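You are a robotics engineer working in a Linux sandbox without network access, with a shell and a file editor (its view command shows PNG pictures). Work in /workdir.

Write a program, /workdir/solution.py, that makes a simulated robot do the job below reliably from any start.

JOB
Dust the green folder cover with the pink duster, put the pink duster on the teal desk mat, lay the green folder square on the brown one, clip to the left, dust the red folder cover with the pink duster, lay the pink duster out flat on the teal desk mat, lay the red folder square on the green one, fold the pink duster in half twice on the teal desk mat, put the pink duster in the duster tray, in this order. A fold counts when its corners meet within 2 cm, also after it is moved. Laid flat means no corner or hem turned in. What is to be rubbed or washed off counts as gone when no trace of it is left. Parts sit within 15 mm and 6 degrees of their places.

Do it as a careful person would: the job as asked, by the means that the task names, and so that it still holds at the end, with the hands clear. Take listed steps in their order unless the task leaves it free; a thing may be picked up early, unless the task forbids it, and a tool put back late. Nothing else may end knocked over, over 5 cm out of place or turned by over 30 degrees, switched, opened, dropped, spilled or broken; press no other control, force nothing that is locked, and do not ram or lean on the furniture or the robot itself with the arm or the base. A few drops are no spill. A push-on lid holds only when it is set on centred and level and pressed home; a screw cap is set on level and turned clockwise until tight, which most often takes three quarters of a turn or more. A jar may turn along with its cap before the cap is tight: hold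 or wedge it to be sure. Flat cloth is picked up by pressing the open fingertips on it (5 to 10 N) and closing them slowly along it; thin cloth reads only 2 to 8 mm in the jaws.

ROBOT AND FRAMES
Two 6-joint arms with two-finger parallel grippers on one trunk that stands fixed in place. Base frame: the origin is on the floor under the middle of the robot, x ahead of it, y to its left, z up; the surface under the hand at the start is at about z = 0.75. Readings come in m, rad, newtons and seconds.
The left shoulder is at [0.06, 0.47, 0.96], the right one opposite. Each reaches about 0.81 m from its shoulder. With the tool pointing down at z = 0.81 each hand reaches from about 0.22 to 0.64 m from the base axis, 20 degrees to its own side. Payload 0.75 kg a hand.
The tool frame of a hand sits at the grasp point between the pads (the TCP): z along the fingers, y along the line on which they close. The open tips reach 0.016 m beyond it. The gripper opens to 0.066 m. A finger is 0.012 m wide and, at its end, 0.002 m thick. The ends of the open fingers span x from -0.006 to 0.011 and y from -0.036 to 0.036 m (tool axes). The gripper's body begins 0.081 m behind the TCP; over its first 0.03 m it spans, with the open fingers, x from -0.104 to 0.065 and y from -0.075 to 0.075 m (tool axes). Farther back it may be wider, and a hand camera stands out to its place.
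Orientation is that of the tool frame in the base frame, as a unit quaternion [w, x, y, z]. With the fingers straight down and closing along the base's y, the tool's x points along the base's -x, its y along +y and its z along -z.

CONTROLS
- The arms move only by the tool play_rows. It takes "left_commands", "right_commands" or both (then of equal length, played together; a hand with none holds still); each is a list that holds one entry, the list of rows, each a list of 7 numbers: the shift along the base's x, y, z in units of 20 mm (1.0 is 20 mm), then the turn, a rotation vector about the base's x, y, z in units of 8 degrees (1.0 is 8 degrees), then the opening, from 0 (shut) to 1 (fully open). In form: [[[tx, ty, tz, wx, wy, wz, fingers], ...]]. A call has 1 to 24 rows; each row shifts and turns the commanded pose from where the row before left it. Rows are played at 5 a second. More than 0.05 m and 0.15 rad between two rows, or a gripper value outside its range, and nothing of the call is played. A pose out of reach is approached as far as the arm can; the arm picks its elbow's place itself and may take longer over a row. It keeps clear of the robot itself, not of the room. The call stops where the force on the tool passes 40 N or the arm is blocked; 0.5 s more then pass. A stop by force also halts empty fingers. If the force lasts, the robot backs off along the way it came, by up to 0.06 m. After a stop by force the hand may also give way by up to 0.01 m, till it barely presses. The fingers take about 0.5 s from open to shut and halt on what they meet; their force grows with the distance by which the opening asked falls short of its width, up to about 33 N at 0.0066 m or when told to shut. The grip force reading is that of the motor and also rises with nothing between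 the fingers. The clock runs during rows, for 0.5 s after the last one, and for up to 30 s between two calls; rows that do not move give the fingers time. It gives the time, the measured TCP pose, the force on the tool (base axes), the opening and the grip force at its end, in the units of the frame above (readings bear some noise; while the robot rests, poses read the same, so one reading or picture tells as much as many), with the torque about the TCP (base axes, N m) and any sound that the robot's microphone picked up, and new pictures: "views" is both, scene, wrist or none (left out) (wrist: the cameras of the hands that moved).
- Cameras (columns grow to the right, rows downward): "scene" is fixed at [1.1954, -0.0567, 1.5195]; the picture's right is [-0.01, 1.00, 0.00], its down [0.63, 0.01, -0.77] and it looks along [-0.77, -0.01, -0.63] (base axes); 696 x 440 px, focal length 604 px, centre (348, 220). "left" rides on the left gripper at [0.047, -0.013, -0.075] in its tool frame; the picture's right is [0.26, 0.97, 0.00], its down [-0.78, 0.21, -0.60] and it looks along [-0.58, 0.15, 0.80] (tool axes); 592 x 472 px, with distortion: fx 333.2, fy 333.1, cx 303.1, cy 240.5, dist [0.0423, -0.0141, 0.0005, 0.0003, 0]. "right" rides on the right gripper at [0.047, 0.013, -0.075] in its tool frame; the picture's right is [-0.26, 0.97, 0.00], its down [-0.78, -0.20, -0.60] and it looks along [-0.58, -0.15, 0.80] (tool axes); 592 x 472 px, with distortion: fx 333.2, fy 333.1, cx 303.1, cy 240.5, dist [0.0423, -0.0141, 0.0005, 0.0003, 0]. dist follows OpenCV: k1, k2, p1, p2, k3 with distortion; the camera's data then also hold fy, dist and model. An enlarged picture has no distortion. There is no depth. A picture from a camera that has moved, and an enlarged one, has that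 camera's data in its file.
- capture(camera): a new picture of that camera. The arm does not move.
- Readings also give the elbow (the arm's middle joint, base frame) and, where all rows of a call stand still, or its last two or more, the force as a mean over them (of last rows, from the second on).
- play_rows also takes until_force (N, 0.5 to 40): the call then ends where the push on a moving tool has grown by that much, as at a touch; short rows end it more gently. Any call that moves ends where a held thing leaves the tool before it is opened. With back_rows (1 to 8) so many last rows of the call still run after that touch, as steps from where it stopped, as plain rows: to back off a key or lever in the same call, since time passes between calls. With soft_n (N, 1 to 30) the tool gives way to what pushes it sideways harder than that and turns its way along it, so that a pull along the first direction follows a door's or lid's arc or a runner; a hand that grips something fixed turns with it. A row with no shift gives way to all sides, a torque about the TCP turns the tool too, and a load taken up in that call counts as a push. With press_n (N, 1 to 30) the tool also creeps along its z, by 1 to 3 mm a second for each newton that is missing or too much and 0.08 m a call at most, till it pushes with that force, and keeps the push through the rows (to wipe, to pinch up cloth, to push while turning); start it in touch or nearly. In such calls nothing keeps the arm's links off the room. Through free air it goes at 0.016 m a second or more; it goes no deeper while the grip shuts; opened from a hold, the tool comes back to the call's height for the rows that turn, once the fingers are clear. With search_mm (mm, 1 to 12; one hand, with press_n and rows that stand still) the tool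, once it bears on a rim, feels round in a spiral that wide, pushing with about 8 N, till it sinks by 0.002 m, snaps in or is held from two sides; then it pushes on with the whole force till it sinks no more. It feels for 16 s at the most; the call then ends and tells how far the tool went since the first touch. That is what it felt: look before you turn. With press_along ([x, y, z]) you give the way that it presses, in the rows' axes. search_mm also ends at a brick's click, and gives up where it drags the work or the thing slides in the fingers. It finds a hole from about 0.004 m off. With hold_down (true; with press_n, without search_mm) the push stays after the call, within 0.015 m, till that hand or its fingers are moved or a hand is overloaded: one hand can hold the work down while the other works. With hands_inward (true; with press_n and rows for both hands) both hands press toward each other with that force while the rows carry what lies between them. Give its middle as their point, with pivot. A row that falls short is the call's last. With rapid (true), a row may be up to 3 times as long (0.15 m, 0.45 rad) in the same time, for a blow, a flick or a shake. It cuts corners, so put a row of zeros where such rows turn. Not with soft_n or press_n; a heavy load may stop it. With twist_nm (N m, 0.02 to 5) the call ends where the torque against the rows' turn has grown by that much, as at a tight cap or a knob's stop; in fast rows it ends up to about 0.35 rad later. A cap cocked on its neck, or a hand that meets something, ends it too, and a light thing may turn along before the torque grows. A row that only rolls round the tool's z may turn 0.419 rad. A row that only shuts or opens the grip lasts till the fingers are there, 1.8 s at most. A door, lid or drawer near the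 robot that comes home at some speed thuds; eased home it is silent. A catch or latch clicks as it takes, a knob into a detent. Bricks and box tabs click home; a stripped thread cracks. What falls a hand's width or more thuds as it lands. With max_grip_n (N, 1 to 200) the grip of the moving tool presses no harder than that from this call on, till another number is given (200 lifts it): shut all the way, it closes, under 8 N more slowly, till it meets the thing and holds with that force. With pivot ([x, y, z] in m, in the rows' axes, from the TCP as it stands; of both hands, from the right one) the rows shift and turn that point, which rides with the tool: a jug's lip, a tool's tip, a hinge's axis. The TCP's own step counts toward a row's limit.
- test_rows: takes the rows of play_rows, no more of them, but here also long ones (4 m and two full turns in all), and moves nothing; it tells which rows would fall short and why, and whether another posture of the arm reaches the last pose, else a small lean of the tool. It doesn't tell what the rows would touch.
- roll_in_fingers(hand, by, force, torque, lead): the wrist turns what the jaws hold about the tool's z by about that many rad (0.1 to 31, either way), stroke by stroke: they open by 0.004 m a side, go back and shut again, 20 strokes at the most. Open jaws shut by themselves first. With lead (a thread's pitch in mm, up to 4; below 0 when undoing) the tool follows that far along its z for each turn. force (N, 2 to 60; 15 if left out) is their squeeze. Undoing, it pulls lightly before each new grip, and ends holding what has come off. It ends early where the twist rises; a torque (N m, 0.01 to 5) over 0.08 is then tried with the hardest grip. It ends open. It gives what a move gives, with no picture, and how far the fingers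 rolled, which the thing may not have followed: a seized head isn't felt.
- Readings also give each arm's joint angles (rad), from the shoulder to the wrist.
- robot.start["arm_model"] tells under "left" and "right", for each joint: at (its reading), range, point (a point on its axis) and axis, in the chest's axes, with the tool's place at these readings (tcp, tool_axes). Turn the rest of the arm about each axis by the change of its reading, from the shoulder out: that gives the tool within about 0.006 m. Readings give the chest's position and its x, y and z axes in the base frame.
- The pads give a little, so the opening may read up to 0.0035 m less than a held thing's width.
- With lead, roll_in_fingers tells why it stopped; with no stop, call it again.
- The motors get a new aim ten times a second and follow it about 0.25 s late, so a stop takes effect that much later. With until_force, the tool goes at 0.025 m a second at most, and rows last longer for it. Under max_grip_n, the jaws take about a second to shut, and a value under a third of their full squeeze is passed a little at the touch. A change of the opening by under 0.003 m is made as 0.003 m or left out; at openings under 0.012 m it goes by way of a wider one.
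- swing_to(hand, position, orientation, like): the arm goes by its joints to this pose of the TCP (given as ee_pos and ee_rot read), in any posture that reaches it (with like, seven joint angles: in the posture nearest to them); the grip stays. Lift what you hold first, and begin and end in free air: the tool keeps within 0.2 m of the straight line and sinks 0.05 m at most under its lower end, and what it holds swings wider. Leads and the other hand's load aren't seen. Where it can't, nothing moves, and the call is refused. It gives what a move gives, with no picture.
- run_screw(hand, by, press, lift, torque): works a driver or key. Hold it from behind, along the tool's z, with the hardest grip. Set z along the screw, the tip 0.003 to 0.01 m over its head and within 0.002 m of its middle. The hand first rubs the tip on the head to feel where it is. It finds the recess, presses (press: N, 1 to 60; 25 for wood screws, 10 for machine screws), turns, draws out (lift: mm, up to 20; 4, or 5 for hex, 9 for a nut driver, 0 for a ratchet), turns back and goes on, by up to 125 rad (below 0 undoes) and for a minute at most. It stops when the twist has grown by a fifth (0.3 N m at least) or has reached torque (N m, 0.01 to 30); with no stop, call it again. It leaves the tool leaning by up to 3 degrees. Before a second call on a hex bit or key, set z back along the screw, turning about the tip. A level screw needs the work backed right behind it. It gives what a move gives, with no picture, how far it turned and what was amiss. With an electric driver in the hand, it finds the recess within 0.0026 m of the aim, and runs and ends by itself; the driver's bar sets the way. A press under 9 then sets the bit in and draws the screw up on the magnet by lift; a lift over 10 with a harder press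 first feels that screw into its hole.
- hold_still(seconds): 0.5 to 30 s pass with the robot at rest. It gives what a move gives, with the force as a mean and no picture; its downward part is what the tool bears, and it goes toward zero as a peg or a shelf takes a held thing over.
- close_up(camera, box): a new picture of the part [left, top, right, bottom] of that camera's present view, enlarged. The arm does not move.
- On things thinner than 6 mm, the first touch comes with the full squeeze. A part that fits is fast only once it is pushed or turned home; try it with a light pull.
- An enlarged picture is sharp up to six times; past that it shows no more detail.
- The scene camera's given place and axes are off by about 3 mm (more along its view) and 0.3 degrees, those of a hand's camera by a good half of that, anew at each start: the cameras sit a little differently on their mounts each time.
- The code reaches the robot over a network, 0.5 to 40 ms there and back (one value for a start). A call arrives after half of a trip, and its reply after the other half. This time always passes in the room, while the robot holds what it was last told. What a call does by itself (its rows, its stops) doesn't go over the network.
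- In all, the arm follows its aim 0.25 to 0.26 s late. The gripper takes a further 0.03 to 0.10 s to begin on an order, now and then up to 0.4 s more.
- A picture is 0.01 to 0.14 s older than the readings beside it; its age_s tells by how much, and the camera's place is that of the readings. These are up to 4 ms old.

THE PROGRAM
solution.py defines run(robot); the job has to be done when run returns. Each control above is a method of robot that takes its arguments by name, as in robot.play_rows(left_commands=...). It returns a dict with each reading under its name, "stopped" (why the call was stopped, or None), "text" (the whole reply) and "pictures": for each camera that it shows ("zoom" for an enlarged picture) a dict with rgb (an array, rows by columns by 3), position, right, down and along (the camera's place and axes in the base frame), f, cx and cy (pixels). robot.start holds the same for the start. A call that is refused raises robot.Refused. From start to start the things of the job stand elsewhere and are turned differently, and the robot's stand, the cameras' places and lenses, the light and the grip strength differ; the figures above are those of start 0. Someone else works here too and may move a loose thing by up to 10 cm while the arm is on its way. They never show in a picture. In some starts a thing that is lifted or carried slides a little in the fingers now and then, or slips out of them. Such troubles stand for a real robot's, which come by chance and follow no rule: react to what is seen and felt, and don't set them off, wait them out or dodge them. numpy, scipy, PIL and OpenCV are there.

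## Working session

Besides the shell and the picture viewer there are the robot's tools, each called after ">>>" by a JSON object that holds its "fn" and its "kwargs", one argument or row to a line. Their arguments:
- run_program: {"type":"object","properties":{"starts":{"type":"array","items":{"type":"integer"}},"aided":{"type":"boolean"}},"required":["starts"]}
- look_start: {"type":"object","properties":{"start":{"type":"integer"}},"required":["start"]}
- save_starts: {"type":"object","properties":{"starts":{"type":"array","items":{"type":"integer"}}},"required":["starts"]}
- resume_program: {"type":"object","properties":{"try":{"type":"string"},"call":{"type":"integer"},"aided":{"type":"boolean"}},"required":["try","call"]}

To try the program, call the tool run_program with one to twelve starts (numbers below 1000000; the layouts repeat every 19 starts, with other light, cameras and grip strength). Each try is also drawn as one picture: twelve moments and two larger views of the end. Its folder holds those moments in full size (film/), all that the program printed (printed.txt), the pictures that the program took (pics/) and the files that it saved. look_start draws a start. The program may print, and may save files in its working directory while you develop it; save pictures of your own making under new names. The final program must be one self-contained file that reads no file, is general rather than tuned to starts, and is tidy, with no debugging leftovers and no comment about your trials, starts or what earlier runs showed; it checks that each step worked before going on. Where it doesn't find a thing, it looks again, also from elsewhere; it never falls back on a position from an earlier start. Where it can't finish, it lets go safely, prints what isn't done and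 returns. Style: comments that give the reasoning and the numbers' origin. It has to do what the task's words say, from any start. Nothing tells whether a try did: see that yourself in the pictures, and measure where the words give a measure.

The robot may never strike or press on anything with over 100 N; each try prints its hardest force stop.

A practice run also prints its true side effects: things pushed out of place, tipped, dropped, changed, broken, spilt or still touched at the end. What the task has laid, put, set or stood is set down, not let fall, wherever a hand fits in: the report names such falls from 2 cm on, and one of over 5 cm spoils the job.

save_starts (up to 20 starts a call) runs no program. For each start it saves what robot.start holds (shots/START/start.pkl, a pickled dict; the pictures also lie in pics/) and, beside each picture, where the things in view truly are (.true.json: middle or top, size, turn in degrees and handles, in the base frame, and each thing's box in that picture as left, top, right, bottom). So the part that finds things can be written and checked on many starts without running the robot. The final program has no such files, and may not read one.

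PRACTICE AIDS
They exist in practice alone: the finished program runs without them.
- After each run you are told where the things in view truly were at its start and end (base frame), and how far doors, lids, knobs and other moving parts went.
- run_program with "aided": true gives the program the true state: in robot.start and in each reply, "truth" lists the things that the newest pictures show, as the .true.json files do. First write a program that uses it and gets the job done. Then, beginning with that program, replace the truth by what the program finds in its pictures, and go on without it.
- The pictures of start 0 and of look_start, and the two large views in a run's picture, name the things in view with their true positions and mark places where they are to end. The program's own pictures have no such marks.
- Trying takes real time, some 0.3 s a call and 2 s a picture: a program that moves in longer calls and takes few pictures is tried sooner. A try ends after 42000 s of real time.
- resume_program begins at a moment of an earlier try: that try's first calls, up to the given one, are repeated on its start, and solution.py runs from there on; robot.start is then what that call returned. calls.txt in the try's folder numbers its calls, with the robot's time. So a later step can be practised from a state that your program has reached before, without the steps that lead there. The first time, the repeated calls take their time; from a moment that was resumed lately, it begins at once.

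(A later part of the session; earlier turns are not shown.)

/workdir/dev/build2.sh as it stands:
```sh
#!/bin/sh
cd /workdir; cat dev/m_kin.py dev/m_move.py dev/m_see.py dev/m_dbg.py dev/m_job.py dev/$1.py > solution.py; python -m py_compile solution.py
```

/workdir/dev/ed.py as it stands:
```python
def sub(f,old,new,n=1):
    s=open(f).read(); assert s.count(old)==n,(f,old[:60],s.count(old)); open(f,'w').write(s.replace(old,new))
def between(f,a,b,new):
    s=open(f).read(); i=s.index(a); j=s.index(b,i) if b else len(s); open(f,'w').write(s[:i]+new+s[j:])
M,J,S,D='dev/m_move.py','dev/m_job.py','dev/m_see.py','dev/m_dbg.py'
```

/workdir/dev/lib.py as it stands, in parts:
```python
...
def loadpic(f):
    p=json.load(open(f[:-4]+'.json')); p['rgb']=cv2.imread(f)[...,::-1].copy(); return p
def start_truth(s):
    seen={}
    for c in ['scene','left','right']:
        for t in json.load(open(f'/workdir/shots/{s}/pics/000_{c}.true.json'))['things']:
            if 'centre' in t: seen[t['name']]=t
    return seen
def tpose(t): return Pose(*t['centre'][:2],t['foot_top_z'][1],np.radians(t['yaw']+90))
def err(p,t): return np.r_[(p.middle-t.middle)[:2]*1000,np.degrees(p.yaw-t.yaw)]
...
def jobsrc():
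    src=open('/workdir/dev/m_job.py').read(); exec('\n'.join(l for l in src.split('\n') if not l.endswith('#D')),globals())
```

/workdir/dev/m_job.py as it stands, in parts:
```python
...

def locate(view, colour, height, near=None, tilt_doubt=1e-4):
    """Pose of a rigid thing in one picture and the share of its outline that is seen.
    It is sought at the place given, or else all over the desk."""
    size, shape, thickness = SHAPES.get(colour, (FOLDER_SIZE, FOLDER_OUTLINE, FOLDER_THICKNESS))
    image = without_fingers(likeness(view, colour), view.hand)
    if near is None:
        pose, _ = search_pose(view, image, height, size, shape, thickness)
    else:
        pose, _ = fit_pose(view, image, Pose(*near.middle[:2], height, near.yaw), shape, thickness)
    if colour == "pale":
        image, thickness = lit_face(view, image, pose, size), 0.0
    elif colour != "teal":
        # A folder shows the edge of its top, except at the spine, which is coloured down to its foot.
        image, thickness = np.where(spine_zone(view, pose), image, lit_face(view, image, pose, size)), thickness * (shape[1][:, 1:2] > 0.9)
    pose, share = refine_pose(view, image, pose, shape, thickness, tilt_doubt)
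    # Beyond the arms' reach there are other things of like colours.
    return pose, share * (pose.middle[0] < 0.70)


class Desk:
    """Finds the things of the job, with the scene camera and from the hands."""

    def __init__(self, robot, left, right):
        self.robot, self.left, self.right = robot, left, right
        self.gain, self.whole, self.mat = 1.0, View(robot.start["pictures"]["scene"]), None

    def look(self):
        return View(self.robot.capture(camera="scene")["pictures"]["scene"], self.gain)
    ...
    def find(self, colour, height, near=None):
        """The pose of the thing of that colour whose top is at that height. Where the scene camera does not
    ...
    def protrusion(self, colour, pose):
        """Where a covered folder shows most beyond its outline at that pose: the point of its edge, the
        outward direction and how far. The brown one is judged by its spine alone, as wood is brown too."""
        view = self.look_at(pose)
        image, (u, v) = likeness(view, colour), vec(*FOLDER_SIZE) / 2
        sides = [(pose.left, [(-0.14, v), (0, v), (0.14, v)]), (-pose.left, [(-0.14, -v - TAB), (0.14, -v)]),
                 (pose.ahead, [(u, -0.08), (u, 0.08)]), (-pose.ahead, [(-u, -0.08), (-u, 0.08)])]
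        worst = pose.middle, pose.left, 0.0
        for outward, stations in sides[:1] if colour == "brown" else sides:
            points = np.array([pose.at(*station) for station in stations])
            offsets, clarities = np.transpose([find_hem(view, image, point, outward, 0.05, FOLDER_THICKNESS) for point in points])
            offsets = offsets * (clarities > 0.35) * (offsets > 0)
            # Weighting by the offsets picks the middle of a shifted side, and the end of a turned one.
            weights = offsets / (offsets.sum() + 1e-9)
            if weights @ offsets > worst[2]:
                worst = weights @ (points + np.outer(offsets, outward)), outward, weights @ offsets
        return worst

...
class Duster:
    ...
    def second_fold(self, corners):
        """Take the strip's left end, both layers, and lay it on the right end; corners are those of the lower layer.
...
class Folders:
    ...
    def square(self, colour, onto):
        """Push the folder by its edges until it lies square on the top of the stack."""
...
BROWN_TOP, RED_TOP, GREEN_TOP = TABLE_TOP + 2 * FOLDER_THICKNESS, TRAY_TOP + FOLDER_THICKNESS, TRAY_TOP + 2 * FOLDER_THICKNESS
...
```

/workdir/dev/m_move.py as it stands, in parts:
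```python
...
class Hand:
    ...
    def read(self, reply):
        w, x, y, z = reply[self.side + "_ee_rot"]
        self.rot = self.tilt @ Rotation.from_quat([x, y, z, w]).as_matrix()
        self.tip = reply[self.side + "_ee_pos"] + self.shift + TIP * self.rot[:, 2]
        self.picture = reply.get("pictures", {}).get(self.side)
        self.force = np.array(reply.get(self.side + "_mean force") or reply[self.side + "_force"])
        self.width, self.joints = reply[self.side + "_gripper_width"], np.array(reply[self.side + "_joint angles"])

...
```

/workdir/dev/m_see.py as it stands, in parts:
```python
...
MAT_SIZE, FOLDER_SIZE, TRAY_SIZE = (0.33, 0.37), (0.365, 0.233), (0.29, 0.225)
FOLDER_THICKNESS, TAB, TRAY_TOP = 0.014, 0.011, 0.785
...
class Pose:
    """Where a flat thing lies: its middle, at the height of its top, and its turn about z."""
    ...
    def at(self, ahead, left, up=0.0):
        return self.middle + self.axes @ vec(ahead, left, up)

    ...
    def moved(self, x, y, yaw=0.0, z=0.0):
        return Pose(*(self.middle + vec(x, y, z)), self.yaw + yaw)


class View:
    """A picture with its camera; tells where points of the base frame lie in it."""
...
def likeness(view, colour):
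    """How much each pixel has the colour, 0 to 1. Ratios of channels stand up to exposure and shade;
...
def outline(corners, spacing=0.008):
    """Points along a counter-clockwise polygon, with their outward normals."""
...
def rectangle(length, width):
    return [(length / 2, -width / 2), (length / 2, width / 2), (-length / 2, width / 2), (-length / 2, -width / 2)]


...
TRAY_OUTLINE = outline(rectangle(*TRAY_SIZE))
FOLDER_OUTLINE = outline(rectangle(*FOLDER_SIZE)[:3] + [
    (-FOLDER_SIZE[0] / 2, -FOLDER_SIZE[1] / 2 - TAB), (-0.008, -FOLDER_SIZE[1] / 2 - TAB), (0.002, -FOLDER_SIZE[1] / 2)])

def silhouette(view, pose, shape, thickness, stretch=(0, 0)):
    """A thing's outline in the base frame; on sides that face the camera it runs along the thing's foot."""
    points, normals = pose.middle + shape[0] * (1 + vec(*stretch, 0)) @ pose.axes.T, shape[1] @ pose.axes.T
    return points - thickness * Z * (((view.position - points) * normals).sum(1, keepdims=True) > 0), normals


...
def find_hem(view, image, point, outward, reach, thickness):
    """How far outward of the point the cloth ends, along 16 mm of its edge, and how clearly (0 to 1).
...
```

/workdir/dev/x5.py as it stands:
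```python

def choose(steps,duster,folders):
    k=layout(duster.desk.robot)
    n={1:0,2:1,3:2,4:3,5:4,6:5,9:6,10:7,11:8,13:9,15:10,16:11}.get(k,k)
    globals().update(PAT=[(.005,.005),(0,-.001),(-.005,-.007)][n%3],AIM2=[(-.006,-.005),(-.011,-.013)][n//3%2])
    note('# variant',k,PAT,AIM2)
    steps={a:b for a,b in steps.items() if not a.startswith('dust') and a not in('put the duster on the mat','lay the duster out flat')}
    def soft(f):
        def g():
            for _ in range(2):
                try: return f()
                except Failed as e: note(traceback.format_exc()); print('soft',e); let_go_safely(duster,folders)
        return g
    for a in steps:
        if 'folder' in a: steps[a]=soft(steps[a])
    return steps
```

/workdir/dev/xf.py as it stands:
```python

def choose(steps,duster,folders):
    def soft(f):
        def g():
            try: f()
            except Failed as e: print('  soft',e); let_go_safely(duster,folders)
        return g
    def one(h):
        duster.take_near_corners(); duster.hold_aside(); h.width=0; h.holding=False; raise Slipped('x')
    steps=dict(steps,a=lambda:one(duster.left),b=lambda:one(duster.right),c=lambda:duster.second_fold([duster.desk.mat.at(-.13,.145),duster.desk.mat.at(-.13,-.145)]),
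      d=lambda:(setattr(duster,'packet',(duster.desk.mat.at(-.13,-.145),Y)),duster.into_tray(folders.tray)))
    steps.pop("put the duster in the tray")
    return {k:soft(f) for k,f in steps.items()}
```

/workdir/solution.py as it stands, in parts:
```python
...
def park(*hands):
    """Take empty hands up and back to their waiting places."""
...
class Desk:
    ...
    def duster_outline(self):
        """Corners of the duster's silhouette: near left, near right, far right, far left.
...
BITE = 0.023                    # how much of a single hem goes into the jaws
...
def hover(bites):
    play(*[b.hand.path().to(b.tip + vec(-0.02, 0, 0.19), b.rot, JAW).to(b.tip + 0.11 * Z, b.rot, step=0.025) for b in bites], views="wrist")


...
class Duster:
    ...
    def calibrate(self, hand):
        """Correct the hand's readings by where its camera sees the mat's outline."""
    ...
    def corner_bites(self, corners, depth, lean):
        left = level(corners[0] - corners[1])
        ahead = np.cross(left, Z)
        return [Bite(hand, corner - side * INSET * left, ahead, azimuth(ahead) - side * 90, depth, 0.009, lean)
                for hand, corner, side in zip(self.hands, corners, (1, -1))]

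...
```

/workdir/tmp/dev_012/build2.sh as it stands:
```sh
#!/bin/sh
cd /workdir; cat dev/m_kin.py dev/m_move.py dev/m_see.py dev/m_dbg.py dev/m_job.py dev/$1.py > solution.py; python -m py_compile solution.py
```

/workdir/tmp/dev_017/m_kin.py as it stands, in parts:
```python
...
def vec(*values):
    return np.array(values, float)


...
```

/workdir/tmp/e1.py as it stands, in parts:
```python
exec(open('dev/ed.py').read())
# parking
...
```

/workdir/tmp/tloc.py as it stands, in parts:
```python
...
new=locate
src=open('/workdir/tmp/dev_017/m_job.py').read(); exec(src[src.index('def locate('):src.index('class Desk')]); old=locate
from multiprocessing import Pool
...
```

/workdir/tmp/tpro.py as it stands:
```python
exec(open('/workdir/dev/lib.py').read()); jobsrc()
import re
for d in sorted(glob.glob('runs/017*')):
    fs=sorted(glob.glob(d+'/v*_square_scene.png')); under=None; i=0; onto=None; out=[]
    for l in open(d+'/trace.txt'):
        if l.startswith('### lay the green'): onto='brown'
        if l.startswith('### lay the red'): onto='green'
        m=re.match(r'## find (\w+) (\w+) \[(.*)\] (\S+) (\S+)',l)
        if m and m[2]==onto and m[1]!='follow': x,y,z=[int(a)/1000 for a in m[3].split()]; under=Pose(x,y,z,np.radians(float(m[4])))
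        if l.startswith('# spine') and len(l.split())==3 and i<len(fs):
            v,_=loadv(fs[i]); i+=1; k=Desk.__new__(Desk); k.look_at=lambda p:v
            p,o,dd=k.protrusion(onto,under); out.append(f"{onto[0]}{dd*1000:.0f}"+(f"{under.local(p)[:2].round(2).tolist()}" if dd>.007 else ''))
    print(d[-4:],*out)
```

View /workdir/tmp/a.png

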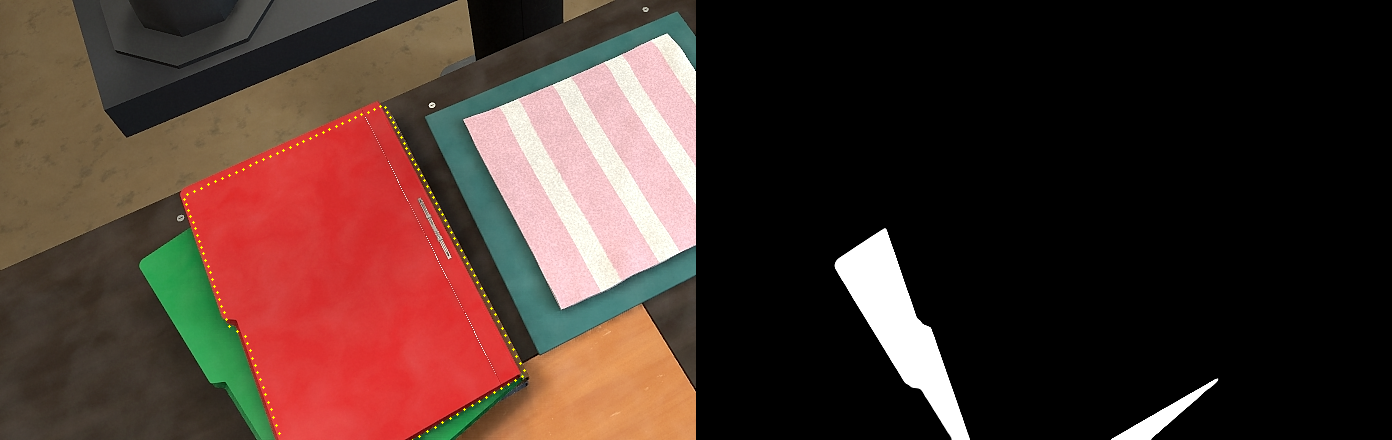

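```bash
cd /workdir && cat > tmp/e2.py <<'E'
exec(open('dev/ed.py').read())
between(J,"        image, (u, v) = likeness(view, colour), vec(*FOLDER_SIZE) / 2","            # Weighting by",'''        image, worst = likeness(view, colour), (pose.middle, pose.left, 0.0)
        stations, normals = silhouette(view, pose, outline(FOLDER_CORNERS, 0.04), 0.0)
        for outward in [pose.left] if colour == "brown" else [pose.left, -pose.left, pose.ahead, -pose.ahead]:
            points = stations[normals @ outward > 0.99]
            offsets, clarities = np.transpose([find_hem(view, image, point, outward, 0.06, FOLDER_THICKNESS) for point in points])
            offsets = offsets * (clarities > 0.35) * (offsets > 0)
''')
sub(J,"            if weights @ offsets > worst[2]:","            if np.count_nonzero(offsets) > 1 and weights @ offsets > worst[2]:")
between(S,"FOLDER_OUTLINE = ","\n\ndef silhouette",'''FOLDER_CORNERS = rectangle(*FOLDER_SIZE)[:3] + [
    (-FOLDER_SIZE[0] / 2, -FOLDER_SIZE[1] / 2 - TAB), (-0.008, -FOLDER_SIZE[1] / 2 - TAB), (0.002, -FOLDER_SIZE[1] / 2)]
FOLDER_OUTLINE = outline(FOLDER_CORNERS)
''')
E
python tmp/e2.py && python tmp/tpro.py
cat > tmp/tl2.py <<'E'
exec(open('/workdir/dev/lib.py').read()); jobsrc()
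new=locate
src=open('/workdir/tmp/dev_017/m_job.py').read(); exec(src[src.index('def locate('):src.index('class Desk')]); old=locate
from multiprocessing import Pool
def one(s):
    v=View(loadpic(f'shots/{s}/pics/000_scene.png')); T=start_truth(s); out=[]
    for c in('green','brown'):
        t=T.get(c+' folder')
        if t:
            p=tpose(t); g=p.moved(.004,-.004,.01); a,sa=old(v,c,p.middle[2],g); b,sb=new(v,c,p.middle[2],g); out.append((s,c,err(a,p),sa,err(b,p),sb))
    return out
R=sum(Pool(12).map(one,[*range(19),*range(1000,1040)]),[])
for c in('green','brown'):
  for k,n in((2,'old'),(4,'new')):
    e=np.array([r[k] for r in R if r[k+1]>.5 and r[1]==c]); print(c,n,len(e),'rms',np.sqrt((e**2).mean(0)),'max',np.abs(e).max(0),np.mean([r[k+1] for r in R if r[1]==c]).round(2))
for r in R:
    if r[5]>.5 and np.abs(r[2]-r[4])[:2].max()>2.5: print(*r)
E
python tmp/tl2.py
```

```text
2015 b0 b0 g3 g2 g2 g2 g2
2016
2017 b0 b0 g1 g0 g0
2021
2022 b0 b0 b0 b0 g1 g1 g1
2024 b0 b0 g0 g0
2025 b0 b0 g0 g0 g0 g0 g0
2026 b0 b0 g0 g2 g46[-0.01, -0.17] g46[-0.01, -0.17] g47[-0.01, -0.17] g47[-0.01, -0.17]
2027 b0 b0 b0 b0 b0 g0 g0 g0 g0 g1 g0
2028 b0 b0 b0 b0 b0
2030 b0 b0 b0 b0
2031 b0 b0 b0 b0 b0 g0 g0 g0 g0 g0
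green old 59 rms [6.6 5.3 0.4] max [20.1 12.8  0.8] 0.97
green new 59 rms [6.6 5.3 0.4] max [20.1 13.1  0.9] 0.97
brown old 2 rms [3.5 4.3 0.6] max [4.2 6.1 0.7] 0.86
brown new 2 rms [3.4 4.7 0.6] max [4.2 6.6 0.7] 0.87
```

```bash
cd /workdir && python - <<'E'
exec(open('dev/ed.py').read())
sub('dev/x5.py','6:5,9:6,10:7,11:8','7:5,9:6,10:7,12:8')
sub('dev/x5.py',"    def soft(f):","""    def cal():
        hover(duster.corner_bites(duster.desk.duster_outline()[0],BITE,9)); [duster.calibrate(h) for h in duster.hands]; park(*duster.hands)
    S=list(steps.items()); steps=dict(S[:2]+[('cal',cal)]+S[2:])
    def soft(f):""")
E
sh dev/build2.sh xf && python dev/fake.py 0 2>&1 | grep -v "^    ('" | tail -12; sh dev/build2.sh x5; grep -n "def even_up" solution.py; cat dev/fake.py | head -50
```

```text
  soft the duster does not lie flat
  soft the green folder is not on the stack
  soft the red folder was not found
  soft the duster does not lie flat
  soft the red folder was not found
  soft the duster does not lie flat
  soft x
  soft x
  soft the folded duster's end did not come up whole
  soft the folded duster is not where it was laid
Done.
0 t 1704
1235:    def even_up(self, corner, across):
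# dry run of solution.py against a kinematic stand-in, only to catch coding errors and reach problems
import sys,pickle,json,os,glob,numpy as np
from scipy.spatial.transform import Rotation as Ro
sys.path.insert(0,'/workdir'); os.makedirs('/tmp/fake',exist_ok=True); os.chdir('/tmp/fake')
for f in glob.glob('*'): os.remove(f)
class Fake:
    class Refused(Exception): pass
    def __init__(s,n):
        s.start=pickle.load(open(f'/workdir/shots/{n}/start.pkl','rb')); s.start['truth']=sum([json.load(open(f'/workdir/shots/{n}/pics/000_{c}.true.json'))['things'] for c in('scene','left','right')],[])
        s.start['truth']+=[dict(name='duster tray',centre=list(np.array([t for t in s.start['truth'] if t['name']=='green folder' and 'centre' in t][0]['centre'])+[0,.012,0]),yaw=-90,tilt=0)]
        s.r=dict(s.start); s.r.update(stopped=None,text='')
    def play_rows(s,left_commands=None,right_commands=None,**o):
        for h,c in(('left',left_commands),('right',right_commands)):
            if not c: continue
            assert 1<=len(c[0])<=24; json.dumps(c)
            for row in c[0]:
                row=np.array(row); assert np.isfinite(row).all() and np.linalg.norm(row[:3])<=2.5 and np.linalg.norm(row[3:6])*np.radians(8)<=.15
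                s.r[h+'_ee_pos']=list(s.r[h+'_ee_pos']+row[:3]*.02); q=np.array(s.r[h+'_ee_rot'])
                s.r[h+'_ee_rot']=list((Ro.from_rotvec(row[3:6]*np.radians(8))*Ro.from_quat(q[[1,2,3,0]])).as_quat()[[3,0,1,2]]); s.r[h+'_gripper_width']=max(row[6]*.066,.010)
                check(s,h)
        s.r['time_s']+=.5+.2*len((left_commands or right_commands)[0]); return dict(s.r)
    def swing_to(s,hand,position,orientation,like):
        assert len(like)==7; json.dumps([position,orientation,like]); s.r[hand+'_ee_pos']=position; s.r[hand+'_ee_rot']=orientation; return dict(s.r)
    def capture(s,**k): return dict(s.r)
    def hold_still(s,**k): return dict(s.r)
    def close_up(s,**k): return dict(s.r,pictures={'zoom':s.start['pictures'][k['camera']]})
import solution
def check(s,h):
    q=s.r[h+'_ee_rot']; Rm=Ro.from_quat([q[1],q[2],q[3],q[0]]).as_matrix(); p=np.array(s.r[h+'_ee_pos']); j=solution.inverse(h,p,Rm)
    d=np.linalg.norm(p-solution.HAND*Rm[:,2]-solution.SHOULDER[h]); bad=[i for i in range(6) if not solution.JOINT_LOW[i]+.03<j[i]<solution.JOINT_HIGH[i]-.03]
    if d>.597 or bad or abs(j[4])<.3:
        f=sys._getframe(); names=[]
        while f: names.append(f.f_code.co_name); f=f.f_back
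        k=(h[0],([n for n in names if (hasattr(solution.Duster,n) or hasattr(solution.Folders,n) or n in('push','park','inspect')) and n!='rub_along']+['?'])[0],'far' if d>.597 else str(bad)); s.bad.setdefault(k,(np.round(p,2).tolist(),np.round(j,1).tolist()))
for n in sys.argv[1:]:
    f=Fake(int(n)); f.bad={}; solution.run(f); print(n,'t',round(f.r['time_s'])); [print('   ',k,v) for k,v in f.bad.items()]
```

```bash
cd /workdir && python - <<'E'
exec(open('dev/ed.py').read())
sub('dev/fake.py','max(row[6]*.066,.010)','max(row[6]*.066,getattr(s,"minw",.010))')
sub('dev/xf.py',"c=lambda:duster.second_fold([duster.desk.mat.at(-.13,.145),duster.desk.mat.at(-.13,-.145)]),","c=lambda:(setattr(duster.desk.robot,'minw',.005),duster.second_fold([duster.desk.mat.at(-.13,.145),duster.desk.mat.at(-.13,-.145)]),setattr(duster.desk.robot,'minw',.01)),e=sq,")
sub('dev/xf.py',"    def one(h):","""    def sq():
        d=duster.desk; g=d.find('green',GREEN_TOP); keepf,keepp=d.find,d.protrusion; st=Pose(.48,-.425,.778,0); folders.stack_top=st
        L=[(st.at(0,.13),Y,.015),(st.at(0,-.15),-Y,.03),(st.at(-.2,0),-X,.02),(st.at(.2,0),X,.02)]
        d.find=lambda c,h,n=None:n; d.protrusion=lambda c,p:L.pop() if L else keepp(c,p)
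        try: folders.square('green','brown')
        finally: d.find,d.protrusion=keepf,keepp
    def one(h):""")
E
sh dev/build2.sh xf && python dev/fake.py 0 13 2>&1 | grep -vE "soft (x|the red|the duster does|dust)|lay_by|'rub'|hold_aside" | tail -40; grep -c patted /tmp/fake/trace.txt; sh dev/build2.sh x5
```

```text
  soft the green folder is not on the stack
  soft the folded duster is not where it was laid
Done.
0 t 1825
  soft the green folder is not on the stack
  soft the folded duster is not where it was laid
Done.
13 t 2028
    ('r', 'pick', '[]') ([0.49, 0.14, 0.81], [0.9, 1.2, 0.9, 2.2, 0.3, -1.0])
    ('r', 'pick', '[1]') ([0.49, 0.15, 0.8], [0.9, 1.2, 0.8, 2.2, 0.2, -0.9])
4
```

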